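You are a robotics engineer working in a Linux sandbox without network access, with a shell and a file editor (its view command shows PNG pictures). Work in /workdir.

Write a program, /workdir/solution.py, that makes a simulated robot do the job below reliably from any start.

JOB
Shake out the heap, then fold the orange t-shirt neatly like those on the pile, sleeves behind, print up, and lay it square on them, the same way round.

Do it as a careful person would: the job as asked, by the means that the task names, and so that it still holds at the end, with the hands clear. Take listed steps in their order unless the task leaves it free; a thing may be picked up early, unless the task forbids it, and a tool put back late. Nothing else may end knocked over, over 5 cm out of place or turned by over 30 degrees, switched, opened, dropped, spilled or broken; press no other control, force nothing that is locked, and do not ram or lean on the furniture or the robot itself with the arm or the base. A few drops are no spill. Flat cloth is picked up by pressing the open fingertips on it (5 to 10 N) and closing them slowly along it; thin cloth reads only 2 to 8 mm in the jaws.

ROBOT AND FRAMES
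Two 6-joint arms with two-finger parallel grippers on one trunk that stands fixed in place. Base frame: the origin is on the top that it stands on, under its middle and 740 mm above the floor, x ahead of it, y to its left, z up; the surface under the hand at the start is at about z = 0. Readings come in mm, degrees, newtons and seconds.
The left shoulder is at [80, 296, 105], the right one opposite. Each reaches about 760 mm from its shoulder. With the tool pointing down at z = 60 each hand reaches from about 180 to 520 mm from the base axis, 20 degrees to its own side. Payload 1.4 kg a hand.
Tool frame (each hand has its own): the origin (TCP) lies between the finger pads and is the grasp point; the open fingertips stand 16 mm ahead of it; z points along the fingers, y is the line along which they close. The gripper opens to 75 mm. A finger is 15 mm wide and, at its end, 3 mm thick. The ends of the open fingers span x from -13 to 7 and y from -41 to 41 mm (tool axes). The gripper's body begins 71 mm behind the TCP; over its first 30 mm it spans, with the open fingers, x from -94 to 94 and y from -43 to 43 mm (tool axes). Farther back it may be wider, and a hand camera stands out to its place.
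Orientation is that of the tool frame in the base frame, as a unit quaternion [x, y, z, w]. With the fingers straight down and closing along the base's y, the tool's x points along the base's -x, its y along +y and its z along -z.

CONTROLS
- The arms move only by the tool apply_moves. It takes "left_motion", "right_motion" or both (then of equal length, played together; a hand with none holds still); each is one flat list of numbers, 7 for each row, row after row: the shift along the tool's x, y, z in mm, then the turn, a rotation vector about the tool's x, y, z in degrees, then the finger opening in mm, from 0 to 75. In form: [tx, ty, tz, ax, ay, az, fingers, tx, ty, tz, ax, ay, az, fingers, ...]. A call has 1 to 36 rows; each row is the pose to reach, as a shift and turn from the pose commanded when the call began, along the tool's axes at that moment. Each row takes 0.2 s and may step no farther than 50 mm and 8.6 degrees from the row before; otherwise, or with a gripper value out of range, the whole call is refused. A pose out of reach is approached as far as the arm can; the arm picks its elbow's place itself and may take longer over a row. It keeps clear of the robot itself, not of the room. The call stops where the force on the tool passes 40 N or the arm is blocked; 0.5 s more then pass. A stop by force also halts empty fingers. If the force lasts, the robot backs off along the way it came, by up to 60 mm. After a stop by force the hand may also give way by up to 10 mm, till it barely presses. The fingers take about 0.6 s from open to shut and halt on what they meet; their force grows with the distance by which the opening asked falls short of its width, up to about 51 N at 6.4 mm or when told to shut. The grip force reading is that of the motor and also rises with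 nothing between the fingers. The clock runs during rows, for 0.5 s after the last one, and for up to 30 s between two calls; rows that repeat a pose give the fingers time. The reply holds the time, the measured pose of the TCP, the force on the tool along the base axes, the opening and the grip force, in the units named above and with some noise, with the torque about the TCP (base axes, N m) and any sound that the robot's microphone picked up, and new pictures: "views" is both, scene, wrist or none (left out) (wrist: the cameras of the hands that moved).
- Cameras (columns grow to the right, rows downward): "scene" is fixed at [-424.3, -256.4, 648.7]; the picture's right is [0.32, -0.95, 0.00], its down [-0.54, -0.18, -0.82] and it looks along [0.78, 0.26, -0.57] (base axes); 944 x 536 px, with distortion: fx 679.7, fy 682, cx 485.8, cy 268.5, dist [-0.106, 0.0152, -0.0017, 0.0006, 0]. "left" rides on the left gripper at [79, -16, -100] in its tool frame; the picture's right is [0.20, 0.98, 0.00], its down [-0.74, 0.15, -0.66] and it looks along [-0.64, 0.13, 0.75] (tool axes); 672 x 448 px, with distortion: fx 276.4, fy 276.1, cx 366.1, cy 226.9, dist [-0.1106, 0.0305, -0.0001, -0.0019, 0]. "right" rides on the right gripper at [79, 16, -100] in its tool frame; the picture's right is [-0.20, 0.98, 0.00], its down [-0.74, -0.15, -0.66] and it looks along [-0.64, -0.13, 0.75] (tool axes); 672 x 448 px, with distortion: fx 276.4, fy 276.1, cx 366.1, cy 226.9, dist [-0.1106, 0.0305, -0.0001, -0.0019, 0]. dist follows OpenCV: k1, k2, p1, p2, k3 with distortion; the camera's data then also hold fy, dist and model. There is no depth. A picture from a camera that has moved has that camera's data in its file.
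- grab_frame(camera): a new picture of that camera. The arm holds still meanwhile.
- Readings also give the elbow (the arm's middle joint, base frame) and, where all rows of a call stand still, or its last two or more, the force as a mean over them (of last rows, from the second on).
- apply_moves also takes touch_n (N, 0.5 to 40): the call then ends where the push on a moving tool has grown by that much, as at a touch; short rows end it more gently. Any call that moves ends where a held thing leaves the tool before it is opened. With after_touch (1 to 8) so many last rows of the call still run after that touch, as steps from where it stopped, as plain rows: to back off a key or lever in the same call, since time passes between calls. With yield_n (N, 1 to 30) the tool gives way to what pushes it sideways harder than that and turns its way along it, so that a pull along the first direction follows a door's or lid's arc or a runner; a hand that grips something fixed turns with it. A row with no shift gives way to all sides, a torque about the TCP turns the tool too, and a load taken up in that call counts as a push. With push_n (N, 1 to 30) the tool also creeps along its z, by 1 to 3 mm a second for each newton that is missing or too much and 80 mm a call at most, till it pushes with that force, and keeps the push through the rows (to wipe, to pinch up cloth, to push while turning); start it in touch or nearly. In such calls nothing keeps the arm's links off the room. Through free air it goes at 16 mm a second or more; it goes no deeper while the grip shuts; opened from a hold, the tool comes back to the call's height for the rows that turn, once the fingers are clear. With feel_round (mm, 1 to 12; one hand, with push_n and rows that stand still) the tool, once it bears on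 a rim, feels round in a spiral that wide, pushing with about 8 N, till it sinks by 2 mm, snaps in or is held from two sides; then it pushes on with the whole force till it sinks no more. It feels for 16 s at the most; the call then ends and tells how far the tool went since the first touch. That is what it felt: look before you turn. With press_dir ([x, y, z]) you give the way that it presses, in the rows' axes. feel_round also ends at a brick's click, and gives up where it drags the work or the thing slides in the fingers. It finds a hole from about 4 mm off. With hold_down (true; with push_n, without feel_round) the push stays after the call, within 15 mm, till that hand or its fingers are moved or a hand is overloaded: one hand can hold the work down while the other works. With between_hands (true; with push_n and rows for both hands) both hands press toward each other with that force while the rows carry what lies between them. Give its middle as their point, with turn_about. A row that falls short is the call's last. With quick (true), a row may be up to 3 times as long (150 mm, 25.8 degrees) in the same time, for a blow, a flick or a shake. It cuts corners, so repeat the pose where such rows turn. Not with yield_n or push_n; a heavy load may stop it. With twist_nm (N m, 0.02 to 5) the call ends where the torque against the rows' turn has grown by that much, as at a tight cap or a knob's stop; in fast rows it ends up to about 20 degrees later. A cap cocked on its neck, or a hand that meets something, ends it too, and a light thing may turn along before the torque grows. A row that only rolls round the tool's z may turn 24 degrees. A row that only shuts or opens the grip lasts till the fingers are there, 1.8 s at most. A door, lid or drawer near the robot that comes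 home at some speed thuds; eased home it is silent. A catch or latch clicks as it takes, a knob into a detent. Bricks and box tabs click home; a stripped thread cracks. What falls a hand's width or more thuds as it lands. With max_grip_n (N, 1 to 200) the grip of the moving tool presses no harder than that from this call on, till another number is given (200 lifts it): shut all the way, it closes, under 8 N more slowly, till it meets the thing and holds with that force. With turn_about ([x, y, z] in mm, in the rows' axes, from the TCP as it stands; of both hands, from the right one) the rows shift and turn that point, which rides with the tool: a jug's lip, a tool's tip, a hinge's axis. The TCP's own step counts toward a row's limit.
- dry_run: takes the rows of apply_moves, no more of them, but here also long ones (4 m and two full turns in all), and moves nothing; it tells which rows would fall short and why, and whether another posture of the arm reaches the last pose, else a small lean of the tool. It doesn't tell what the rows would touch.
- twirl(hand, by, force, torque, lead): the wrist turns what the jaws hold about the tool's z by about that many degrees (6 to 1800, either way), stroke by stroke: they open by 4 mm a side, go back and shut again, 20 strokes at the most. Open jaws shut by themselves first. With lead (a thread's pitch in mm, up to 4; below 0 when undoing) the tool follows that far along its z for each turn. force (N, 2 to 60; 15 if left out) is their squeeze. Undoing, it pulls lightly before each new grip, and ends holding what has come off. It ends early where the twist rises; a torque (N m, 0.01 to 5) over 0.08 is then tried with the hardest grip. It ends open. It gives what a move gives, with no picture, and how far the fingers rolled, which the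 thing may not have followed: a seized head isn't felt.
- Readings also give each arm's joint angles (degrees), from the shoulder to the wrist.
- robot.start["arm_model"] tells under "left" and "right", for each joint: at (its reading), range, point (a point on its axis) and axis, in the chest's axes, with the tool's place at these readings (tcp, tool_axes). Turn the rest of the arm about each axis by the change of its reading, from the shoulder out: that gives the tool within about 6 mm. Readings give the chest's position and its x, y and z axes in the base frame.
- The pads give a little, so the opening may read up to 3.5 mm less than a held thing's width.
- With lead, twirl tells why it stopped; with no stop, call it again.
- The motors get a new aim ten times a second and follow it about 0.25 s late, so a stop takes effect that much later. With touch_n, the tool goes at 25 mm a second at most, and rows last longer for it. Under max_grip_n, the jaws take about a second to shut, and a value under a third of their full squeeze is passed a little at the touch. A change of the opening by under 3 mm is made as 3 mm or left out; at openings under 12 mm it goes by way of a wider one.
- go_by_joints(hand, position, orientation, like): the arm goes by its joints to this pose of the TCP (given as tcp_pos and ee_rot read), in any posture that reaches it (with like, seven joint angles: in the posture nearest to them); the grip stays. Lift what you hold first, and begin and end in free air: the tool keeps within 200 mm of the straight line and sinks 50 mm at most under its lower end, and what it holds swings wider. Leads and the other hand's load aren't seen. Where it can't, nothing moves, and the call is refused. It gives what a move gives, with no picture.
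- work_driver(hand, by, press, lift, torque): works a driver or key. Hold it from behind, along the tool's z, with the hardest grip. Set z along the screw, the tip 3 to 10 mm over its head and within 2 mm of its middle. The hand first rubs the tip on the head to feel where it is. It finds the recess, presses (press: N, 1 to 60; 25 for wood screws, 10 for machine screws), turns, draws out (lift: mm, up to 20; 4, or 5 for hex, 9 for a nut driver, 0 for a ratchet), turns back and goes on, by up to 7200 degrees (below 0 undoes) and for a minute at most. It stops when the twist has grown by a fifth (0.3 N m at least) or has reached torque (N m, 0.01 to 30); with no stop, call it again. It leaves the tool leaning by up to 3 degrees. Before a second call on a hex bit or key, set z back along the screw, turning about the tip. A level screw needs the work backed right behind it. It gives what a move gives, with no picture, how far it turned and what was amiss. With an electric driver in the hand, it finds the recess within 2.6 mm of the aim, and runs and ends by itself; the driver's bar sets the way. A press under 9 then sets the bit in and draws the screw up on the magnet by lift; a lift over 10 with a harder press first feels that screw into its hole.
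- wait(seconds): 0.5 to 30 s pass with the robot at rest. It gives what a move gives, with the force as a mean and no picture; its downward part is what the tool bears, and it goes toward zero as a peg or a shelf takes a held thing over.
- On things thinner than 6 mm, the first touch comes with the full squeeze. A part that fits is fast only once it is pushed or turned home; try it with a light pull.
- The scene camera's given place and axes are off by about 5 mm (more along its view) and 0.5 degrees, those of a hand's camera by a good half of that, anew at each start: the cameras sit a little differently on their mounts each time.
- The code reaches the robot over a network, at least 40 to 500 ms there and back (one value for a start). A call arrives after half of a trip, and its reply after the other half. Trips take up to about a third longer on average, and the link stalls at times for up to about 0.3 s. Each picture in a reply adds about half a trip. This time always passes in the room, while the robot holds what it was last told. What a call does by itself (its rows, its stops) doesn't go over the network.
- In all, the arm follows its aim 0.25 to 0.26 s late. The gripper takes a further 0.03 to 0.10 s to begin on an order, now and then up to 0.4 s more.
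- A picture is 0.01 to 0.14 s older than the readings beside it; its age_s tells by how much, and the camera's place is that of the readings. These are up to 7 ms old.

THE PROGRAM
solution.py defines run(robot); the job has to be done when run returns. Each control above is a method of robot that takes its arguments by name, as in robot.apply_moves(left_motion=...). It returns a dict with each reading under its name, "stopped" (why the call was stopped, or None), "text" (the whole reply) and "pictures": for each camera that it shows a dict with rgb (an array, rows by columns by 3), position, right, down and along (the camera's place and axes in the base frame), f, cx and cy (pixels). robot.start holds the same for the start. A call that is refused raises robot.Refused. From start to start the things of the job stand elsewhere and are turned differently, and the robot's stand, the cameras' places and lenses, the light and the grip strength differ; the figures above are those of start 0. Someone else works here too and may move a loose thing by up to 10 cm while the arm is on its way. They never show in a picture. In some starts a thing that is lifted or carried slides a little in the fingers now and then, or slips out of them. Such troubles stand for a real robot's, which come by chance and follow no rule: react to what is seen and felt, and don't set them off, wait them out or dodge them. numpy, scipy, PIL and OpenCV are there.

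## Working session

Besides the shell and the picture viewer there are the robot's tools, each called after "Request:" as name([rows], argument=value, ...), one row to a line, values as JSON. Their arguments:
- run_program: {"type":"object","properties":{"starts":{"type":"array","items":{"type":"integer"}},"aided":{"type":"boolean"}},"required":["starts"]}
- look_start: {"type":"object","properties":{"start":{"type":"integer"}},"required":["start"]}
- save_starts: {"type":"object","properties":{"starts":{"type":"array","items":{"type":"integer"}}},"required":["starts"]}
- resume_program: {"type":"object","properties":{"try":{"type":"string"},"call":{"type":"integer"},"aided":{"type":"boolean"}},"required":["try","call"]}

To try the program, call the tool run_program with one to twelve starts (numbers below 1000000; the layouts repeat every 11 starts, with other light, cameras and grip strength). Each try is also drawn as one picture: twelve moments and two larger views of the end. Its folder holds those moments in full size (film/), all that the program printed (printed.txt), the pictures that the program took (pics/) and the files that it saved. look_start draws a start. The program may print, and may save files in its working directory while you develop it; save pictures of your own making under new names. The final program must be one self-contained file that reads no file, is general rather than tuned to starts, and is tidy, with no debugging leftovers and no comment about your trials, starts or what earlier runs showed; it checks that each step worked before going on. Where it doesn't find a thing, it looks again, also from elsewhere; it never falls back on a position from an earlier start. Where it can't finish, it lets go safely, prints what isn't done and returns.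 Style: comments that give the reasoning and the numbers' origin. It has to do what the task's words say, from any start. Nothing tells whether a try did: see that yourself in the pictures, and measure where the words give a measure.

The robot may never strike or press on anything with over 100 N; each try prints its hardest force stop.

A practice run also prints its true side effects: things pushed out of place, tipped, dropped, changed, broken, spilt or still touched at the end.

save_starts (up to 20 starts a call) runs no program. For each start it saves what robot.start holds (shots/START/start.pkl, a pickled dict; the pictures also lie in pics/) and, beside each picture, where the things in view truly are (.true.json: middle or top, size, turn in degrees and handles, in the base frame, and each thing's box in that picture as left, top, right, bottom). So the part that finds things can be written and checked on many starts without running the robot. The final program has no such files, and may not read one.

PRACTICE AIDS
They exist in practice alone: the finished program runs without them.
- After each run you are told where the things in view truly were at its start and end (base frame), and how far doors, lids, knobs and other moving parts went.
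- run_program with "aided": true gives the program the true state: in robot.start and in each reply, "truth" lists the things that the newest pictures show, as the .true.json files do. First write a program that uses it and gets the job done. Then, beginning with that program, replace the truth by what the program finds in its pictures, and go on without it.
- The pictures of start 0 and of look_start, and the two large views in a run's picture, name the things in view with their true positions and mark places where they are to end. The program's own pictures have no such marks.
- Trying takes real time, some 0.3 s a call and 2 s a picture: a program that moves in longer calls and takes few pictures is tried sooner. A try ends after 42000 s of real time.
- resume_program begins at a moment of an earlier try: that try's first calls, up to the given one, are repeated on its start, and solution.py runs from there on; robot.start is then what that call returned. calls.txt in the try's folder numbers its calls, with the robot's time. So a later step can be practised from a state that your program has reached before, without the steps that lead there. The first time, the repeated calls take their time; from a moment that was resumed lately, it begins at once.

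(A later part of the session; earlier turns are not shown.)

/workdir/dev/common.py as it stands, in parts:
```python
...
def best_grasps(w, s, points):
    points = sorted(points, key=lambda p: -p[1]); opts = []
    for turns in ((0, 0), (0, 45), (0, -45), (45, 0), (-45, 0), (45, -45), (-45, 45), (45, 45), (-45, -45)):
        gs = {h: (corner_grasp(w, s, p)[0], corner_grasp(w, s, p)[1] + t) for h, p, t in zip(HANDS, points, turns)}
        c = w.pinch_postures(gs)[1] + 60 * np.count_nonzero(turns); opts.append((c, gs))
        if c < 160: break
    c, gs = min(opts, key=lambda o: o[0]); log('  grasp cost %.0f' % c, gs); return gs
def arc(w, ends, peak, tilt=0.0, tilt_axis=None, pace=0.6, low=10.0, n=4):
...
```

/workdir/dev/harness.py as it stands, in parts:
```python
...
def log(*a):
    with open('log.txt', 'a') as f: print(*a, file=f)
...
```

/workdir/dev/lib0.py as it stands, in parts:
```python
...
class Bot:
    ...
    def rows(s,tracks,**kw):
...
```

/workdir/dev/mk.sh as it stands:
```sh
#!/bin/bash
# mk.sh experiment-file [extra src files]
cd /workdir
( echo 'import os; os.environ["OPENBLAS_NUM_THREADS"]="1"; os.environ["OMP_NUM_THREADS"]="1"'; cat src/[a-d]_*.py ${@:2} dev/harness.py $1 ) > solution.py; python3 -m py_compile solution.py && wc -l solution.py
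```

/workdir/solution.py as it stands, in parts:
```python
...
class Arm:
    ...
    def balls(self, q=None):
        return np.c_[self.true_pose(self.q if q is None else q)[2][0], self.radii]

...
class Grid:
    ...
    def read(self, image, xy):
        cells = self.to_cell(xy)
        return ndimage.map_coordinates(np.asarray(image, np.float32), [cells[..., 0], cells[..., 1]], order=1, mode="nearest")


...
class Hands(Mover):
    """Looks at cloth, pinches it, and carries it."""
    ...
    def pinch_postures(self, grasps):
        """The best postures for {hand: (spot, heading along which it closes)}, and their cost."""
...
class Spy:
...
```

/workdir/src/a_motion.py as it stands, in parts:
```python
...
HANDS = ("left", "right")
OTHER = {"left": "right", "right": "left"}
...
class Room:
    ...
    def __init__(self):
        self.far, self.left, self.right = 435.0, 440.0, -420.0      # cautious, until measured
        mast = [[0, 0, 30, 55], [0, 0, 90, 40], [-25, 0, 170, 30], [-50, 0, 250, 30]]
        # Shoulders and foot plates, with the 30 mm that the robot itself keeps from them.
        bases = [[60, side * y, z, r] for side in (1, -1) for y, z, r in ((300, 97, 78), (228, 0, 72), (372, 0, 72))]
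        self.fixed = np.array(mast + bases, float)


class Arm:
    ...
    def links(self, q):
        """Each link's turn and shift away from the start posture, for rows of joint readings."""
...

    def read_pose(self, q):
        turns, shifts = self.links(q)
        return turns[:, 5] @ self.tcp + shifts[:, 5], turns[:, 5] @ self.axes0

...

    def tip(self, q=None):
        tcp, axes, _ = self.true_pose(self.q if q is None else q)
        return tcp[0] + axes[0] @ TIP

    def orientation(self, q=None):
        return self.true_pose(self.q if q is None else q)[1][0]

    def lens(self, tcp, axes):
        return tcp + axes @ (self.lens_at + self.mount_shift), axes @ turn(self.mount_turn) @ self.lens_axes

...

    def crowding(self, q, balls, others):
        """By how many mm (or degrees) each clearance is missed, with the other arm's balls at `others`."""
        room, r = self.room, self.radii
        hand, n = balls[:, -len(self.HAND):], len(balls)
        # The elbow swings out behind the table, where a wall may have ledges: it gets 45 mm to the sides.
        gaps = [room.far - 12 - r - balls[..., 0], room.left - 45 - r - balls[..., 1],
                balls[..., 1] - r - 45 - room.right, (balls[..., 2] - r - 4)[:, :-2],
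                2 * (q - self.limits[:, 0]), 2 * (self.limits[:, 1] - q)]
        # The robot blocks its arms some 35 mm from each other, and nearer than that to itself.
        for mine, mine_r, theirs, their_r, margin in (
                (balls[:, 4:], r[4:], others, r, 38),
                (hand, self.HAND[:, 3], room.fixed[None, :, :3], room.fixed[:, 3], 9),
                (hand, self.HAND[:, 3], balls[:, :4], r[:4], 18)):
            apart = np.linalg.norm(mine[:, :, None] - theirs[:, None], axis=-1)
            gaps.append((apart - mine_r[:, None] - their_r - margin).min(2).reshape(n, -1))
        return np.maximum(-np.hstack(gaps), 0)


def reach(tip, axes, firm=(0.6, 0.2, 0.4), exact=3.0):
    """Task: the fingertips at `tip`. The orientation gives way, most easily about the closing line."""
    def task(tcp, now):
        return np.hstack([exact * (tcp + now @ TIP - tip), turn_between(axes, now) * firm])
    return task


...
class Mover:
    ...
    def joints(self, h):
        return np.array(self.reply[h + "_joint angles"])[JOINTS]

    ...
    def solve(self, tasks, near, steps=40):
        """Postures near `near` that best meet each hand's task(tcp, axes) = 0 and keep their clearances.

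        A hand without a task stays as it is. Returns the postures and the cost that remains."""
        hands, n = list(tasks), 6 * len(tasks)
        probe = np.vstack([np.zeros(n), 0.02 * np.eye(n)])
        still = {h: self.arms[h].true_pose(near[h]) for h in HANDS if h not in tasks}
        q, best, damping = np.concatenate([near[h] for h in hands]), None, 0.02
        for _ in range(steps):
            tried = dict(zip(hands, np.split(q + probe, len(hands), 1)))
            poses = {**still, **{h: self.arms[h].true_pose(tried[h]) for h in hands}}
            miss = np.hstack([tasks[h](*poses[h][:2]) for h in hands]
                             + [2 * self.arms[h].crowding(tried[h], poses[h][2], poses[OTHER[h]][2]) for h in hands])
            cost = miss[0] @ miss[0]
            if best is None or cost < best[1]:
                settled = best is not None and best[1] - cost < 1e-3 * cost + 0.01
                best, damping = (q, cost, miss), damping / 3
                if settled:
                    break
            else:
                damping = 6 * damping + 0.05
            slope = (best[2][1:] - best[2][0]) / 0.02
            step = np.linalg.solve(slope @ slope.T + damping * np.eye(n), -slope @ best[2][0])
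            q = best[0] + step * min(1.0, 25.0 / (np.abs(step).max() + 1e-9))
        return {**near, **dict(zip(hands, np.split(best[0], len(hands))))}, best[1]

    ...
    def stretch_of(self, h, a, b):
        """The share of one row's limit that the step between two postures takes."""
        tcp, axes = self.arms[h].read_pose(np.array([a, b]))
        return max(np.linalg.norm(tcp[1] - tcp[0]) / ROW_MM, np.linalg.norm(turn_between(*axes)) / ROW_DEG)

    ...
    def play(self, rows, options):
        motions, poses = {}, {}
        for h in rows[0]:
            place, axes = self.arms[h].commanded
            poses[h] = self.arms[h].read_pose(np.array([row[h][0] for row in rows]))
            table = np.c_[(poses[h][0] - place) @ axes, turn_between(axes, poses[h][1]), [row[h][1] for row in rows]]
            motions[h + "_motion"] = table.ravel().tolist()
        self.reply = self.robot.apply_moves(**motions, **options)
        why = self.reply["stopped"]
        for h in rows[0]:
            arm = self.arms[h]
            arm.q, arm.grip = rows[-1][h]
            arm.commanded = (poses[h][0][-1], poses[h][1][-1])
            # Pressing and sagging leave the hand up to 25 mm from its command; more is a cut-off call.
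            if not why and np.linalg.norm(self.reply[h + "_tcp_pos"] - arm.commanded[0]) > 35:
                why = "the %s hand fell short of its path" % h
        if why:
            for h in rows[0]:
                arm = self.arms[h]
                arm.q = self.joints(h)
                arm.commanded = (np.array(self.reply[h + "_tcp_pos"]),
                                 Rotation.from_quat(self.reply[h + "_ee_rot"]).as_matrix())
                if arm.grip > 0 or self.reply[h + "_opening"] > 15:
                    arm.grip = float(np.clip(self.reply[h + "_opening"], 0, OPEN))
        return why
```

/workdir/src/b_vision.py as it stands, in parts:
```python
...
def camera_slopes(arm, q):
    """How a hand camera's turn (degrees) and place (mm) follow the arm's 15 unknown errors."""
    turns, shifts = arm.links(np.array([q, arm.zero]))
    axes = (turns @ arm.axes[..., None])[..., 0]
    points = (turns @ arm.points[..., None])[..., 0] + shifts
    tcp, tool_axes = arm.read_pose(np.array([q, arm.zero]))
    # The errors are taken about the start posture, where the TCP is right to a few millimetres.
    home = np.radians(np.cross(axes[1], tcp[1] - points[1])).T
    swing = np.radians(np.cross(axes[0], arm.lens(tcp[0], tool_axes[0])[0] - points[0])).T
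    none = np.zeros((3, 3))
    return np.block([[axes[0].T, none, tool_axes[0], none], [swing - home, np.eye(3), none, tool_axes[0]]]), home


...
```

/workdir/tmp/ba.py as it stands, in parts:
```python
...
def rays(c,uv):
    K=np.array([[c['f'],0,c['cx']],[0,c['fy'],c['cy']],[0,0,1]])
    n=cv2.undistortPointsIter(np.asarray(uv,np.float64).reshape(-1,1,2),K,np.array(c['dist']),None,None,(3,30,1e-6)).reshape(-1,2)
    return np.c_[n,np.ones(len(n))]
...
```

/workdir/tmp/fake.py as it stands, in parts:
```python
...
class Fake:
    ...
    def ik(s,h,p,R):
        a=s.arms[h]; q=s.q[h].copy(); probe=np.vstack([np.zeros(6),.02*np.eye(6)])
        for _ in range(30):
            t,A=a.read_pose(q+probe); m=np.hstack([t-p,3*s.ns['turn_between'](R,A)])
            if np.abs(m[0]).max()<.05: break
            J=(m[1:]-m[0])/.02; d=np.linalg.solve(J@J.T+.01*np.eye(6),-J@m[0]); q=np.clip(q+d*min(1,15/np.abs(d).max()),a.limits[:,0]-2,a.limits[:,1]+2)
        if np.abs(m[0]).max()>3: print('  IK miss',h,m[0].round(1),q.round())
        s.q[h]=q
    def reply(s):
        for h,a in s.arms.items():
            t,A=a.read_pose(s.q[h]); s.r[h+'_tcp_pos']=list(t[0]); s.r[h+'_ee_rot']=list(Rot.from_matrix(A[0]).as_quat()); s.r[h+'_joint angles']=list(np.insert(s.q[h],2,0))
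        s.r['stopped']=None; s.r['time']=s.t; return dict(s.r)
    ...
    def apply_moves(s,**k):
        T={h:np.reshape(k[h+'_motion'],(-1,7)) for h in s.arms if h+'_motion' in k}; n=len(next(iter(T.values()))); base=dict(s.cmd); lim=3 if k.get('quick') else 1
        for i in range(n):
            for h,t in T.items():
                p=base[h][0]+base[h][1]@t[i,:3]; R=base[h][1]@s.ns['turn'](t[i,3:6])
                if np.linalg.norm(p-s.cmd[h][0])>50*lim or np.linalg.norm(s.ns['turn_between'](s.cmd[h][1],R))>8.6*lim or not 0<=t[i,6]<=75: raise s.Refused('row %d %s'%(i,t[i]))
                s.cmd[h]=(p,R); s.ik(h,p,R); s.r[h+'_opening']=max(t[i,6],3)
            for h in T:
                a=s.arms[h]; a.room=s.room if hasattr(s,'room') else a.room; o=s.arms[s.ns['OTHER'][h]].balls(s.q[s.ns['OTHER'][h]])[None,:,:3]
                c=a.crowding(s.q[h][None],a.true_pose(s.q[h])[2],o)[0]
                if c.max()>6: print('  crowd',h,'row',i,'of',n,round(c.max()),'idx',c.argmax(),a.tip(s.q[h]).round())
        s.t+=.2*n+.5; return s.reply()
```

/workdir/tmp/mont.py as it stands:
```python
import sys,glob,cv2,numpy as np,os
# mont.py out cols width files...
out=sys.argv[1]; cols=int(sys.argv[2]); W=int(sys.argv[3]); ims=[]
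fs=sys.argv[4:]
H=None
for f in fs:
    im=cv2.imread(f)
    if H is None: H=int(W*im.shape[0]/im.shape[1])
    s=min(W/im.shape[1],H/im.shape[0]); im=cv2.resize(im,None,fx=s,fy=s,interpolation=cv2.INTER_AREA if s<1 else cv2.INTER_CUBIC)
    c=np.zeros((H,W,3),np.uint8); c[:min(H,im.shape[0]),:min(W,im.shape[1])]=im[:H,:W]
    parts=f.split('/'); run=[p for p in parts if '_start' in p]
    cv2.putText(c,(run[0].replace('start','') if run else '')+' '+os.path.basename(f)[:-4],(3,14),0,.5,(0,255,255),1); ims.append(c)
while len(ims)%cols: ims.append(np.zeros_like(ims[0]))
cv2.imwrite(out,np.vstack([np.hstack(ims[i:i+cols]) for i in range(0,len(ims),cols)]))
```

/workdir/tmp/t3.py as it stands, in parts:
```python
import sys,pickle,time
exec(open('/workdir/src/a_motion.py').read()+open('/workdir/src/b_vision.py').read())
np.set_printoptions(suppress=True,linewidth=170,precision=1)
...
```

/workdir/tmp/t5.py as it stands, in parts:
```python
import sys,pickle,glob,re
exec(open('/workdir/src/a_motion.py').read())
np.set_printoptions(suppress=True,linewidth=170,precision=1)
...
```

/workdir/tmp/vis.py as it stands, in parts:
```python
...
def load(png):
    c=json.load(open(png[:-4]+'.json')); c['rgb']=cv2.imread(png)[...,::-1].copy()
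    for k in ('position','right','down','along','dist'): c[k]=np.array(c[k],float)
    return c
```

```bash
cd /workdir; head -24 runs/011_start3/log.txt | cut -c1-110 | grep -v dz
cat > tmp/t8.py <<'EOF'
import os,pickle,collections; os.chdir('/workdir/tmp'); ns={}
exec(open('/workdir/solution.py').read(),ns); globals().update(ns); from fake import Fake
D=[]
for st in (0,2,3,5):
    f=Fake(ns,st)
    for ql,q,gap,text in pickle.load(open(f'/workdir/runs/011_start{st}/dry.pkl','rb')):
        a=f.arms['left'].balls(ql); b=f.arms['right'].balls(q)
        G=np.linalg.norm(a[:,None,:3]-b[:,:3],axis=-1)-a[:,3:]-b[:,3]
        if 'every' in text or 'other arm' in text: D.append((G,'every' in text,text))
        
print(len(D)); g=np.array([d[0].min() for d in D]); ok=np.array([d[1] for d in D])
for a in range(5,75,5): m=(g>=a)&(g<a+5); print(a,m.sum(),ok[m].sum())
for G,o,t in D:
    if not o and G.min()>42: print(round(G.min()),np.unravel_index(G.argmin(),G.shape),t[:170])
pickle.dump(D,open('two.pkl','wb'))
EOF
python3 tmp/t8.py | sed 's/np.int64//g'
```

```text
#1 go_by 0 rows t=1.3 wall=2 
#2 go_by 0 rows t=2.1 wall=4 
#3 apply 5 rows t=3.9 wall=7  | r [ 298. -244.  139.] F[ 1. -0.  0.] o0.0 g37
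#4 apply 5 rows t=6.0 wall=11  | r [ 298. -244.  139.] F[1. 1. 0.] o40.2 g0
#5 apply 5 rows t=7.7 wall=15  | r [ 298. -243.  142.] F[-0. -0. -0.] o0.0 g35
#6 apply 5 rows t=9.5 wall=18  | r [ 298. -244.  140.] F[1. 0. 0.] o39.8 g0
#7 apply 5 rows t=11.0 wall=22  | r [ 297. -243.  144.] F[-0.  1. -1.] o0.0 g39
#8 apply 5 rows t=12.6 wall=25  | r [ 298. -244.  140.] F[-0. -0.  0.] o40.2 g0
#9 apply 5 rows t=14.2 wall=28  | r [ 298. -244.  149.] F[-1.  1. -1.] o0.0 g38
#10 apply 5 rows t=15.8 wall=32  | r [ 298. -244.  140.] F[0. 0. 1.] o40.2 g0
#11 apply 5 rows t=17.3 wall=35  | r [ 298. -243.  155.] F[-1.  0. -1.] o0.0 g39
#12 apply 5 rows t=18.9 wall=39  | r [ 298. -244.  141.] F[0. 1. 0.] o40.2 g0
#13 wait 0 rows t=20.0 wall=41 
#14 go_by 0 rows t=20.7 wall=43 
887
5 66 41
10 61 34
15 59 45
20 81 60
25 55 45
30 65 54
35 65 53
40 56 53
45 75 69
50 54 50
55 65 63
60 61 60
65 61 58
70 63 63
43 ((17), (9)) right hand would fall short: row 8 (row 8: the arm would meet the other arm; short by 44.0 mm and 304.0 degrees; another posture of the arm reaches the last pose)
52 ((19), (9)) right hand would fall short: row 7 (row 7: the arm would meet the other arm; short by 77.0 mm and 259.0 degrees; another posture of the arm reaches the last pose)
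45 ((13), (12)) right hand would fall short: row 5, 6, 7, 8 (row 5: the arm would meet the other arm; short by 9.0 mm and 1.0 degrees; another posture of the arm reaches the last pose)
56 ((17), (8)) right hand would fall short: row 6, 7, 8 (row 6: the arm would meet the other arm; short by 51.0 mm and 12.0 degrees; another posture of the arm reaches the last pose)
47 ((19), (9)) right hand would fall short: row 7, 8 (row 7: the arm would meet the other arm; short by 17.0 mm and 2.0 degrees; another posture of the arm reaches the last pose)
52 ((5), (19)) right hand would fall short: row 5, 6, 7, 8 (row 5: the arm would meet the other arm; short by 5.0 mm and 1.0 degrees; another posture of the arm reaches the last pose)
65 ((8), (17)) right hand would fall short: row 6, 7, 8 (row 6: the arm would meet the other arm; short by 30.0 mm and 6.0 degrees; another posture of the arm reaches the last pose)
49 ((9), (15)) right hand would fall short: row 6, 7, 8 (row 6: the arm would meet the other arm; short by 31.0 mm and 15.0 degrees; another posture of the arm reaches the last pose)
61 ((15), (9)) right hand would fall short: row 6, 7, 8 (row 6: the arm would meet the other arm; short by 19.0 mm and 2.0 degrees; another posture of the arm reaches the last pose)
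56 ((15), (9)) right hand would fall short: row 6, 7, 8 (row 6: the arm would meet the other arm; short by 17.0 mm and 1.0 degrees; another posture of the arm reaches the last pose)
47 ((19), (15)) right hand would fall short: row 6, 7, 8 (row 6: the arm would meet the other arm; short by 27.0 mm and 6.0 degrees; another posture of the arm reaches the last pose)
54 ((13), (19)) right hand would fall short: row 6, 7, 8 (row 6: the arm would meet the other arm; short by 27.0 mm and 13.0 degrees; another posture of the arm reaches the last pose)
65 ((6), (19)) right hand would fall short: row 5, 6, 7, 8 (row 5: the arm would meet the other arm; short by 86.0 mm and 16.0 degrees; another posture of the arm reaches the last pose)
47 ((5), (13)) right hand would fall short: row 5, 6, 7, 8 (row 5: the arm would meet the other arm; short by 4.0 mm and 1.0 degrees; another posture of the arm reaches the last pose)
67 ((7), (13)) right hand would fall short: row 6, 7, 8 (row 6: the arm would meet the other arm; short by 60.0 mm and 10.0 degrees; another posture of the arm reaches the last pose)
46 ((8), (17)) right hand would fall short: row 8 (row 8: the arm would meet the other arm; short by 57.0 mm and 258.0 degrees; another posture of the arm reaches the last pose)
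52 ((19), (17)) right hand would fall short: row 8 (row 8: the arm would meet the other arm; short by 44.0 mm and 244.0 degrees; another posture of the arm reaches the last pose)
44 ((17), (10)) right hand would fall short: row 7, 8 (row 7: the arm would meet the other arm; short by 39.0 mm and 6.0 degrees; another posture of the arm reaches the last pose)
```

```bash
cd /workdir; cat > tmp/t8.py <<'EOF'
import os,pickle,re; os.chdir('/workdir/tmp'); ns={}
exec(open('/workdir/solution.py').read(),ns); globals().update(ns); from fake import Fake
from scipy.optimize import minimize
home = np.array([-5, -10, 100, 80, 90, 0.]); S=[]
for st in (0,2,3,5):
    f=Fake(ns,st)
    for ql,q,gap,text in pickle.load(open(f'/workdir/runs/011_start{st}/dry.pkl','rb')):
        if not('every' in text or 'other arm' in text): continue
        m=re.search(r'\(row (\d+)',text); k=int(m.group(1)) if m else 9
        a=f.arms['left'].balls(ql)
        for r,qq in enumerate(np.linspace(home,q,9)[1:],1):
            if r>k: break
            b=f.arms['right'].balls(qq); G=np.linalg.norm(a[:,None,:3]-b[:,:3],axis=-1)-a[:,3:]-b[:,3]
            if G.min()<90: S.append((G,r<k))
G=np.array([s[0] for s in S]); ok=np.array([s[1] for s in S])
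def table(g):
    for a in range(-15,70,5): m=(g>=a)&(g<a+5); print(a,m.sum(),(~ok[m]).sum(),end=' | ')
    print()
table(G.min((1,2)))
def cost(d):
    g=(G-d[:,None]-d).min((1,2)); z=np.where(ok,g,-g)/3
    return np.logaddexp(0,-z).sum()+((d-8)**2).sum()/200
d=minimize(cost,np.full(20,8.),method='Powell').x; print(d.round()); table((G-d[:,None]-d).min((1,2)))
EOF
python3 tmp/t8.py | sed 's/np.int64//g'
```

```text
-15 18 8 | -10 32 18 | -5 28 9 | 0 29 10 | 5 89 19 | 10 78 8 | 15 109 10 | 20 132 3 | 25 124 2 | 30 156 0 | 35 156 0 | 40 172 2 | 45 198 1 | 50 185 1 | 55 176 0 | 60 190 0 | 65 199 0 | 
[  8.   8.   8.   8.   8.   8.   7.  19.  18.  -3.  -0.  -8.  -2.  -4. -10. -18.  -8.  -9.  -3.   3.]
-15 21 19 | -10 24 17 | -5 48 21 | 0 57 16 | 5 62 10 | 10 73 5 | 15 107 6 | 20 112 1 | 25 112 1 | 30 154 1 | 35 149 0 | 40 174 1 | 45 167 0 | 50 170 1 | 55 168 1 | 60 177 0 | 65 171 0 | 
```

```bash
cd /workdir; python3 - <<'EOF'
import re
s=open('src/a_motion.py').read()
old=s[s.index('    def read_pose(self, q):'):s.index('    def tip(self, q=None):')]
new='''    def read_pose(self, q, shift=0.0):
        """TCP, tool axes and the balls' centres, where the robot believes them to be."""
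        turns, shifts = self.links(q)
        shifts = shifts + shift
        balls = (turns[:, self.link] @ self.centres[..., None])[..., 0] + shifts[:, self.link]
        return turns[:, 5] @ self.tcp + shifts[:, 5], turns[:, 5] @ self.axes0, balls

    def true_pose(self, q):
        return self.read_pose(q + self.offset, self.shift)

'''
s=s.replace(old,new)
old=s[s.index('    def crowding(self'):s.index('def reach(')]
new='''    def crowding(self, q, balls, read, others):
        """By how many mm (or degrees) each clearance is missed.

        The room meets the true `balls`; the robot guards itself by those it has `read`, and `others`."""
        room, r, n = self.room, self.radii, len(balls)
        hand, hand_r = read[:, -len(self.HAND):], self.HAND[:, 3]
        # The elbow swings out behind the table, where a wall may have ledges: it gets 45 mm to the sides.
        gaps = [room.far - 12 - r - balls[..., 0], room.left - 45 - r - balls[..., 1],
                balls[..., 1] - r - 45 - room.right, (balls[..., 2] - r - 4)[:, :-2],
                2 * (q - self.limits[:, 0]), 2 * (self.limits[:, 1] - q)]
        # The margins are those at which dry_run stops objecting, plus a few millimetres.
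        for mine, mine_r, theirs, their_r, margin in (
                (read[:, 4:], r[4:], others, r, 31),
                (hand, hand_r, room.fixed[None, :, :3], room.fixed[:, 3], 14),
                (hand, hand_r, read[:, :4], r[:4], 22)):
            apart = np.linalg.norm(mine[:, :, None] - theirs[:, None], axis=-1)
            gaps.append((apart - mine_r[:, None] - their_r - margin - room.caution).min(2).reshape(n, -1))
        return np.maximum(-np.hstack(gaps), 0)


'''
s=s.replace(old,new)
s=s.replace('''        self.fixed = np.array(mast + bases, float)
''','''        self.fixed = np.array(mast + bases, float)
        self.caution = 0.0              # more clearance, for a move that is tried again
''')
s=s.replace('''        still = {h: self.arms[h].true_pose(near[h]) for h in HANDS if h not in tasks}
''','''        still = {h: self.arms[h].read_pose(near[h])[2] for h in HANDS if h not in tasks}
''')
s=s.replace('''            poses = {**still, **{h: self.arms[h].true_pose(tried[h]) for h in hands}}
            miss = np.hstack([tasks[h](*poses[h][:2]) for h in hands]
                             + [2 * self.arms[h].crowding(tried[h], poses[h][2], poses[OTHER[h]][2]) for h in hands])
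''','''            poses = {h: self.arms[h].true_pose(tried[h]) for h in hands}
            read = {**still, **{h: self.arms[h].read_pose(tried[h])[2] for h in hands}}
            miss = np.hstack([tasks[h](*poses[h][:2]) for h in hands]
                             + [3 * self.arms[h].crowding(tried[h], poses[h][2], read[h], read[OTHER[h]]) for h in hands])
''')
s=s.replace("tcp, axes = self.arms[h].read_pose(np.array([a, b]))","tcp, axes, _ = self.arms[h].read_pose(np.array([a, b]))")
s=s.replace('''        if why:
            for h in rows[0]:
                arm = self.arms[h]
                arm.q = self.joints(h)''','''        if why:
            for h in rows[0]:
                arm = self.arms[h]
                arm.q = self.joints(h)''')
open('src/a_motion.py','w').write(s)
s=open('src/b_vision.py').read()
s=s.replace("tcp, tool_axes = arm.read_pose(np.array([q, arm.zero]))","tcp, tool_axes, _ = arm.read_pose(np.array([q, arm.zero]))")
open('src/b_vision.py','w').write(s)
s=open('tmp/fake.py').read()
s=s.replace("t,A=a.read_pose(q+probe)","t,A,_=a.read_pose(q+probe)").replace("t,A=a.read_pose(s.q[h])","t,A,_=a.read_pose(s.q[h])")
s=s.replace("c=a.crowding(s.q[h][None],a.true_pose(s.q[h])[2],o)[0]","c=a.crowding(s.q[h][None],a.true_pose(s.q[h])[2],a.read_pose(s.q[h])[2],o)[0]")
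open('tmp/fake.py','w').write(s)
EOF
dev/mk.sh dev/e7.py; cat > tmp/t9.py <<'EOF'
import os,time; os.chdir('/workdir/tmp'); ns={}
exec(open('/workdir/solution.py').read(),ns); globals().update(ns); from fake import Fake
open('log.txt','w'); f=Fake(ns); spy=Spy(f); w=Hands(spy); w.room.far=445; w.room.left=460; w.room.right=-740; f.room=w.room
for S in ([7.0, -20, 97, 85, 46, 102],[3.0, -20, 97, 85, 46, 102],[3.0, -22, 97, 85, 50, 102]):
    S=np.array(S); a,b=[w.arms[h].balls(S) for h in HANDS]
    arm=w.arms['left']; t,A,_=arm.true_pose(S); p,ax=arm.lens(t[0],A[0])
    print((np.linalg.norm(a[:,None,:3]-b[:,:3],axis=-1)-a[:,3:]-b[:,3]).min(),p,ax[:,2].round(2)*10,arm.tip(S))
A=lambda *v: np.array(v,float)
def rep(gs):
    q,c=w.pinch_postures(gs); print({h:(tuple(g[0]),g[1]) for h,g in gs.items()},'cost %.0f'%c,[(w.arms[h].tip(q[h]).round(),(w.arms[h].orientation(q[h])[:,2]*100).round(),round(100*w.arms[h].orientation(q[h])[2,1])) for h in gs])
for x in (100,115,130):
    rep({'left':(A(x,62),0.),'right':(A(x,-62),0.)})
    rep({'left':(A(x,115),0.),'right':(A(x,-115),0.)})
    rep({'left':(A(x,130),90.),'right':(A(x,-130),90.)})
    rep({'left':(A(x,55),90.),'right':(A(x,-55),90.)})
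    rep({'left':(A(x,130),90.)}); rep({'left':(A(x,-130),90.)});rep({'left':(A(x,0),0.)})
for x in (370,385,400): rep({'left':(A(x,115),0.),'right':(A(x,-115),0.)})
EOF
python3 tmp/t9.py | sed 's/np.float64//g; s/array//g'
```

```text
815 solution.py
239.9797706902758 [249.3 145.6 440.6] [ 0.3 -1.  -9.9] [257.1 119.1 300.8]
264.67457055822456 [259.6 159.2 440.6] [ 0.4 -1.  -9.9] [269.2 133.3 300.8]
276.7325179680218 [250.9 157.7 438.3] [  0.8  -0.3 -10. ] [266.3 141.  297.6]
{'left': (((100.0), (62.0)), 0.0), 'right': (((100.0), (-62.0)), 0.0)} cost 681 [(([100.,  62.,   0.]), ([  6., -48., -87.]), -34), (([100., -62.,   1.]), ([ -3.,  39., -92.]), -1)]
{'left': (((100.0), (115.0)), 0.0), 'right': (((100.0), (-115.0)), 0.0)} cost 653 [(([101., 115.,  -0.]), ([-26.,  14., -96.]), -7), (([ 100., -115.,    0.]), ([   5.,   -0., -100.]), -5)]
{'left': (((100.0), (130.0)), 90.0), 'right': (((100.0), (-130.0)), 90.0)} cost 215 [(([100., 129.,   0.]), ([-58.,  11., -81.]), -6), (([ 100., -129.,    0.]), ([-60., -11., -80.]), 6)]
{'left': (((100.0), (55.0)), 90.0), 'right': (((100.0), (-55.0)), 90.0)} cost 325 [(([100.,  55.,  -0.]), ([-58.,  -8., -81.]), -5), (([100., -55.,   0.]), ([ 26.,  19., -95.]), 5)]
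{'left': (((100.0), (130.0)), 90.0)} cost 107 [(([100., 129.,   0.]), ([-58.,  11., -81.]), -6)]
{'left': (((100.0), (-130.0)), 90.0)} cost 107 [(([ 100., -129.,    0.]), ([-58., -11., -81.]), 6)]
{'left': (((100.0), (0.0)), 0.0)} cost 159 [(([101.,   0.,   0.]), ([-14., -71., -69.]), 2)]
{'left': (((115.0), (62.0)), 0.0), 'right': (((115.0), (-62.0)), 0.0)} cost 87 [(([115.,  62.,   0.]), ([ -3., -46., -89.]), 2), (([115., -62.,   0.]), ([ -4.,  49., -87.]), -4)]
{'left': (((115.0), (115.0)), 0.0), 'right': (((115.0), (-115.0)), 0.0)} cost 354 [(([116., 115.,   0.]), ([-15., -26., -95.]), -11), (([ 115., -115.,   -0.]), ([ 11.,   0., -99.]), -10)]
{'left': (((115.0), (130.0)), 90.0), 'right': (((115.0), (-130.0)), 90.0)} cost 40 [(([115., 130.,   0.]), ([-32.,   2., -95.]), 0), (([ 115., -130.,    0.]), ([-32.,  -2., -95.]), 0)]
{'left': (((115.0), (55.0)), 90.0), 'right': (((115.0), (-55.0)), 90.0)} cost 115 [(([115.,  55.,  -0.]), ([-31.,  -8., -95.]), -2), (([115., -55.,   0.]), ([-22.,   9., -97.]), -7)]
{'left': (((115.0), (130.0)), 90.0)} cost 20 [(([115., 130.,   0.]), ([-32.,   2., -95.]), 0)]
{'left': (((115.0), (-130.0)), 90.0)} cost 20 [(([ 115., -130.,    0.]), ([-32.,  -2., -95.]), 0)]
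{'left': (((115.0), (0.0)), 0.0)} cost 0 [(([115.,   0.,   0.]), ([   0.,   -0., -100.]), 0)]
{'left': (((130.0), (62.0)), 0.0), 'right': (((130.0), (-62.0)), 0.0)} cost 64 [(([130.,  62.,   0.]), ([ -1., -48., -88.]), 0), (([130., -62.,   0.]), ([  0.,  46., -89.]), 0)]
{'left': (((130.0), (115.0)), 0.0), 'right': (((130.0), (-115.0)), 0.0)} cost 60 [(([130., 115.,   0.]), ([  -0.,    7., -100.]), 0), (([ 130., -115.,    0.]), ([ -4.,  57., -82.]), -3)]
{'left': (((130.0), (130.0)), 90.0), 'right': (((130.0), (-130.0)), 90.0)} cost 0 [(([130., 130.,   0.]), ([   0.,   -0., -100.]), 0), (([ 130., -130.,   -0.]), ([   0.,    0., -100.]), 0)]
{'left': (((130.0), (55.0)), 90.0), 'right': (((130.0), (-55.0)), 90.0)} cost 228 [(([130.,  56.,  -0.]), ([   5.,   -7., -100.]), -7), (([130., -56.,   0.]), ([ 71.,  15., -69.]), 4)]
{'left': (((130.0), (130.0)), 90.0)} cost 0 [(([130., 130.,   0.]), ([   0.,   -0., -100.]), 0)]
{'left': (((130.0), (-130.0)), 90.0)} cost 0 [(([ 130., -130.,    0.]), ([   0.,   -0., -100.]), 0)]
{'left': (((130.0), (0.0)), 0.0)} cost 0 [(([130.,   0.,   0.]), ([   0.,   -0., -100.]), 0)]
{'left': (((370.0), (115.0)), 0.0), 'right': (((370.0), (-115.0)), 0.0)} cost 285 [(([370., 115.,  -0.]), ([ 10., -10., -99.]), 12), (([ 370., -115.,   -0.]), ([ 10.,  11., -99.]), -12)]
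{'left': (((385.0), (115.0)), 0.0), 'right': (((385.0), (-115.0)), 0.0)} cost 616 [(([384., 115.,  -0.]), ([ 15.,  -9., -98.]), 17), (([ 384., -115.,   -0.]), ([ 15.,  10., -98.]), -17)]
{'left': (((400.0), (115.0)), 0.0), 'right': (((400.0), (-115.0)), 0.0)} cost 1068 [(([399., 115.,  -0.]), ([ 21.,  -7., -98.]), 22), (([ 399., -115.,    0.]), ([ 21.,   9., -97.]), -23)]
```

```bash
cd /workdir; for s in 10 3 15 7 0; do echo start $s; grep -B2 "view" runs/010_start$s/log.txt | grep -E "truth|view" | grep -B1 "view" | grep -v "^--" | cut -c1-230 | sed 's/\.0//g' | tail -12; done; python3 tmp/mont.py tmp/a.png 2 900 runs/010_start10/v06*.jpg runs/010_start3/v08*.jpg
```

```text
start 10
#30   truth {'top_z': 46, 'own_corners': [[329, -29, 8], [272, -140, 2], [250, -176, 2], [232, 206, 11]], 'lies_open': 0.36, 'neck': [265, 7, 27]}
  view 3 ends call 30 area 41280 unseen 00 pale 2068
#41   truth {'top_z': 40, 'own_corners': [[340, 171, 4], [343, -103, 1], [158, -196, 1], [165, 188, 9]], 'lies_open': 0.54, 'neck': [276, 7, 6]}
  view 4 hem call 41 area 62272 unseen 01 pale 256
#52   truth {'top_z': 41, 'own_corners': [[128, 126, 11], [129, -130, 10], [319, -174, 1], [309, 150, 6]], 'lies_open': 0.65, 'neck': [388, -1, 2]}
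  view 5 hem call 52 area 79340 unseen 00 pale 1692
#63   truth {'top_z': 33, 'own_corners': [[131, 121, 9], [114, -146, 17], [277, -159, 1], [311, 130, 6]], 'lies_open': 0.77, 'neck': [407, -26, 2]}
  view 6 hem call 63 area 96200 unseen 00 pale 1800
#74   truth {'top_z': 30, 'own_corners': [[120, 149, 23], [134, -130, 20], [390, -119, 1], [277, 122, 4]], 'lies_open': 0.72, 'neck': [419, 90, 15]}
  view 7 hem call 74 area 89940 unseen 00 pale 2260
#86   truth {'top_z': 38, 'own_corners': [[103, 135, 25], [100, -140, 12], [395, -102, 1], [276, 83, 6]], 'lies_open': 0.7, 'neck': [392, 122, 3]}
  view 8 hem call 86 area 86784 unseen 00 pale 2576
start 3
#30   truth {'top_z': 47, 'own_corners': [[357, -27, 2], [259, -131, 2], [330, -196, 16], [251, 220, 11]], 'lies_open': 0.41, 'neck': [235, 4, 35]}
  view 3 ends call 30 area 47576 unseen 00 pale 24
#41   truth {'top_z': 34, 'own_corners': [[361, 180, 2], [361, -83, 2], [181, -206, 26], [181, 216, 10]], 'lies_open': 0.56, 'neck': [173, 6, 2]}
  view 4 sleeves call 41 area 67736 unseen 00 pale 24
#53   truth {'top_z': 37, 'own_corners': [[359, 139, 2], [366, -125, 3], [188, -220, 20], [165, 206, 5]], 'lies_open': 0.58, 'neck': [169, -1, 2]}
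  view 5 hem call 53 area 70728 unseen 00 pale 108
#64   truth {'top_z': 50, 'own_corners': [[130, 130, 11], [149, -133, 3], [308, -170, 9], [302, 117, 30]], 'lies_open': 0.47, 'neck': [342, 13, 9]}
  view 6 hem call 64 area 57536 unseen 00 pale 2828
#76   truth {'top_z': 37, 'own_corners': [[128, 137, 13], [130, -136, 16], [288, -103, 1], [337, 137, 9]], 'lies_open': 0.66, 'neck': [401, -9, 5]}
  view 7 hem call 76 area 83744 unseen 00 pale 2300
#87   truth {'top_z': 40, 'own_corners': [[128, 106, 17], [87, -155, 40], [260, -180, 1], [263, 193, 12]], 'lies_open': 0.68, 'neck': [376, -9, 3]}
  view 8 hem call 87 area 84424 unseen 00 pale 3476
start 15
#30   truth {'top_z': 46, 'own_corners': [[325, -205, 5], [237, -57, 16], [246, 227, 3], [217, -162, 7]], 'lies_open': 0.43, 'neck': [251, 47, 2]}
  view 3 ends call 30 area 45516 unseen 00 pale 912
#41   truth {'top_z': 39, 'own_corners': [[181, -239, 4], [325, -29, 7], [186, 220, 8], [345, -118, 7]], 'lies_open': 0.43, 'neck': [290, 109, 5]}
  view 4 sleeves call 41 area 49732 unseen 00 pale 28
#52   truth {'top_z': 49, 'own_corners': [[341, -95, 2], [351, 147, 2], [175, 212, 10], [185, -203, 11]], 'lies_open': 0.43, 'neck': [243, 14, 7]}
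  view 5 hem call 52 area 50624 unseen 00 pale 20
#63   truth {'top_z': 36, 'own_corners': [[133, -138, 27], [100, 121, 17], [376, 167, 15], [363, -203, 8]], 'lies_open': 0.77, 'neck': [365, 6, 3]}
  view 6 corner call 63 area 10392 unseen 00 pale 16
#74   truth {'top_z': 56, 'own_corners': [[110, -101, 36], [270, -93, 2], [386, 97, 2], [194, 89, 30]], 'lies_open': 0.55, 'neck': [226, 182, 15]}
  view 7 corner call 74 area 68400 unseen 00 pale 2016
#86   truth {'top_z': 65, 'own_corners': [[287, 149, 2], [313, -124, 13], [202, -159, 1], [218, 62, 27]], 'lies_open': 0.37, 'neck': [243, 60, 12]}
  view 8 hem call 86 area 40504 unseen 00 pale 560
start 7
#12   truth {'top_z': 56, 'own_corners': [[148, -3, 2], [89, -74, 10], [88, -158, 15], [268, -51, 1]], 'lies_open': 0.24, 'neck': [127, -190, 7]}
  view 1 heap call 12 area 28832 unseen 00 pale 60
#21   truth {'top_z': 75, 'own_corners': [[185, -61, 9], [259, -149, 2], [333, -8, 3], [254, -183, 40]], 'lies_open': 0.25, 'neck': [227, -35, 30]}
  view 2 trail1 call 21 area 29652 unseen 00 pale 3056
#30   truth {'top_z': 56, 'own_corners': [[349, -183, 6], [299, 8, 2], [263, 222, 1], [237, -182, 13]], 'lies_open': 0.41, 'neck': [198, 31, 16]}
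  view 3 ends call 30 area 47820 unseen 00 pale 1296
#41   truth {'top_z': 37, 'own_corners': [[376, -131, 2], [361, 147, 2], [169, 201, 1], [162, -199, 8]], 'lies_open': 0.55, 'neck': [214, 13, 2]}
  view 4 hem call 41 area 61188 unseen 01 pale 880
#52   truth {'top_z': 40, 'own_corners': [[137, -129, 5], [141, 141, 11], [391, 164, 17], [391, -116, 16]], 'lies_open': 0.71, 'neck': [427, 13, 2]}
  view 5 hem call 52 area 87828 unseen 00 pale 252
start 0
#30   truth {'top_z': 49, 'own_corners': [[332, -16, 2], [242, -127, 8], [215, -180, 16], [249, 235, 21]], 'lies_open': 0.35, 'neck': [290, 23, 26]}
  view 3 ends call 30 area 40544 unseen 00 pale 20
#41   truth {'top_z': 36, 'own_corners': [[353, 161, 2], [363, -101, 2], [160, -206, 7], [165, 213, 14]], 'lies_open': 0.62, 'neck': [135, 17, 2]}
  view 4 hem call 41 area 75764 unseen 00 pale 84
#52   truth {'top_z': 56, 'own_corners': [[130, 115, 14], [163, -150, 22], [296, -155, 23], [301, 95, 45]], 'lies_open': 0.53, 'neck': [301, -29, 1]}
  view 5 sleeves call 52 area 65844 unseen 00 pale 4488
#63   truth {'top_z': 40, 'own_corners': [[355, 169, 2], [350, -120, 2], [161, -146, 21], [123, 217, 29]], 'lies_open': 0.67, 'neck': [181, 29, 6]}
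  view 6 hem call 63 area 81956 unseen 00 pale 48
#71   truth {'top_z': 47, 'own_corners': [[272, 160, 32], [281, -116, 33], [293, -168, 5], [325, 168, 4]], 'lies_open': 0.33, 'neck': [276, 20, 2]}
  view 7 sleeves call 71 area 35316 unseen 00 pale 72
#83   truth {'top_z': 30, 'own_corners': [[329, 114, 2], [313, -151, 2], [196, -203, 1], [154, 220, 9]], 'lies_open': 0.46, 'neck': [237, 10, 7]}
  view 8 hem call 83 area 53176 unseen 00 pale 24
```

View /workdir/tmp/a.png

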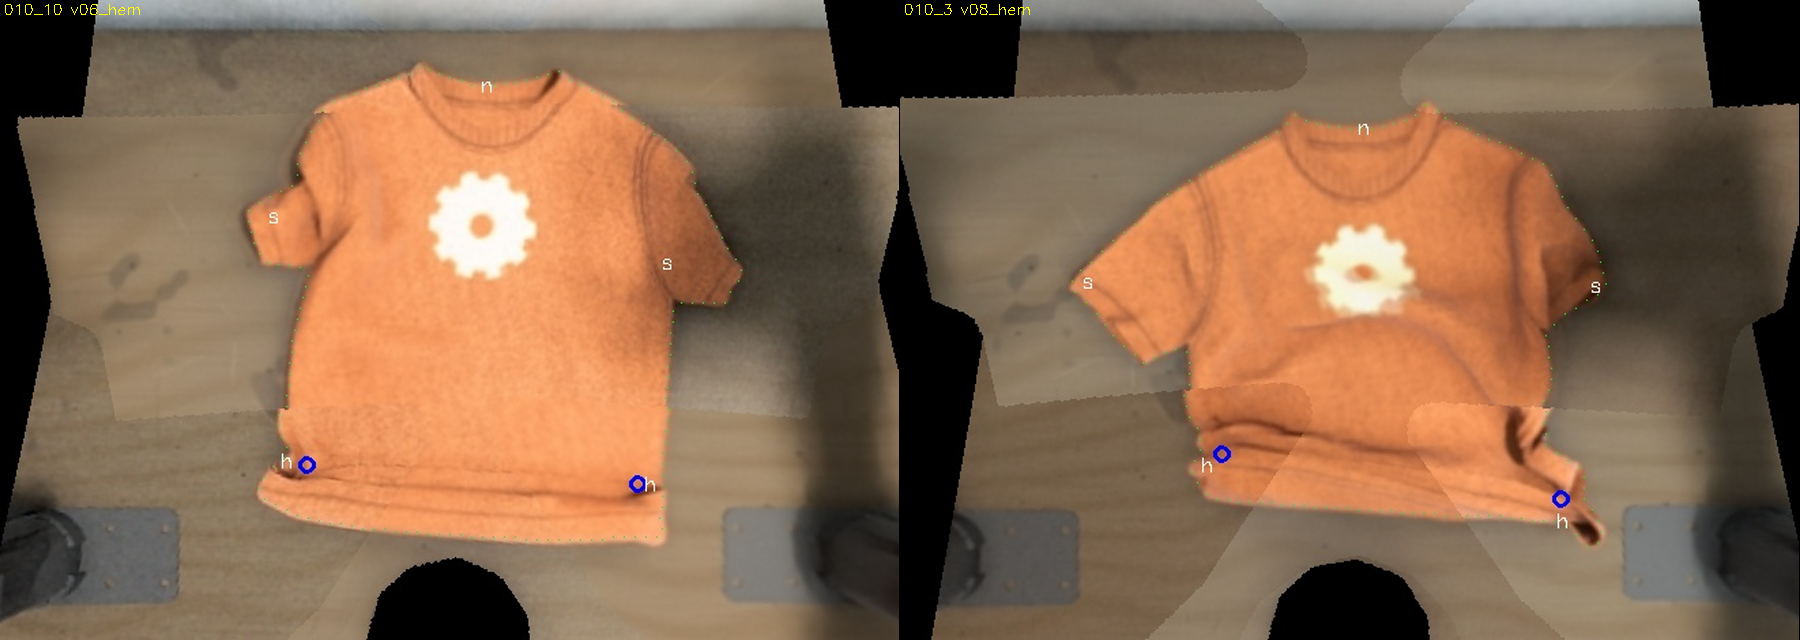

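```bash
cd /workdir; cat > tmp/t10.py <<'EOF'
import glob,re,ast,numpy as np
R=[]
for f in glob.glob('/workdir/runs/0*/log.txt'):
    for l in open(f):
        m=re.search(r"truth (\{.*\})",l)
        if m:
            try: t=ast.literal_eval(m.group(1))
            except: continue
            if 'own_corners' in t: R.append((np.array(t['own_corners']+[t['neck']]),f.split('/')[-2],l[:5]))
names='h0 h1 s0 s1 n'.split()
for i in range(5):
    for j in range(i):
        d=sorted({round(np.linalg.norm(r[0][i]-r[0][j])) for r in R})[::-1][:8]; print(names[i],names[j],d)
print(sorted({round(np.linalg.norm(r[0][4]-r[0][:2].mean(0))) for r in R})[::-1][:8])
EOF
python3 tmp/t10.py; ls runs/010_start10/film runs/010_start7/film; python3 tmp/mont.py tmp/a.png 4 480 runs/010_start10/film/*
```

```text
h1 h0 [289, 284, 283, 282, 281, 280, 279, 278]
s0 h0 [468, 466, 465, 459, 458, 457, 456, 455]
s0 h1 [321, 320, 317, 312, 311, 310, 309, 307]
s1 h0 [302, 296, 293, 292, 285, 282, 279, 277]
s1 h1 [440, 438, 436, 435, 418, 417, 416, 415]
s1 s0 [451, 448, 446, 438, 437, 434, 431, 430]
n h0 [394, 389, 382, 381, 378, 371, 370, 368]
n h1 [392, 361, 360, 358, 355, 354, 353, 352]
n s0 [238, 235, 234, 232, 231, 230, 229, 228]
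n s1 [243, 242, 239, 238, 237, 236, 235, 234]
[344, 343, 340, 339, 328, 327, 326, 325]
runs/010_start10/film:
00_0s.png
01_16s.png
02_38s.png
03_57s.png
04_83s.png
05_107s.png
06_122s.png
07_152s.png
08_193s.png
09_233s.png
10_279s.png
11_310s.png

runs/010_start7/film:
00_0s.png
01_12s.png
02_26s.png
03_42s.png
04_59s.png
05_77s.png
06_100s.png
07_121s.png
08_135s.png
09_153s.png
10_186s.png
11_199s.png
```

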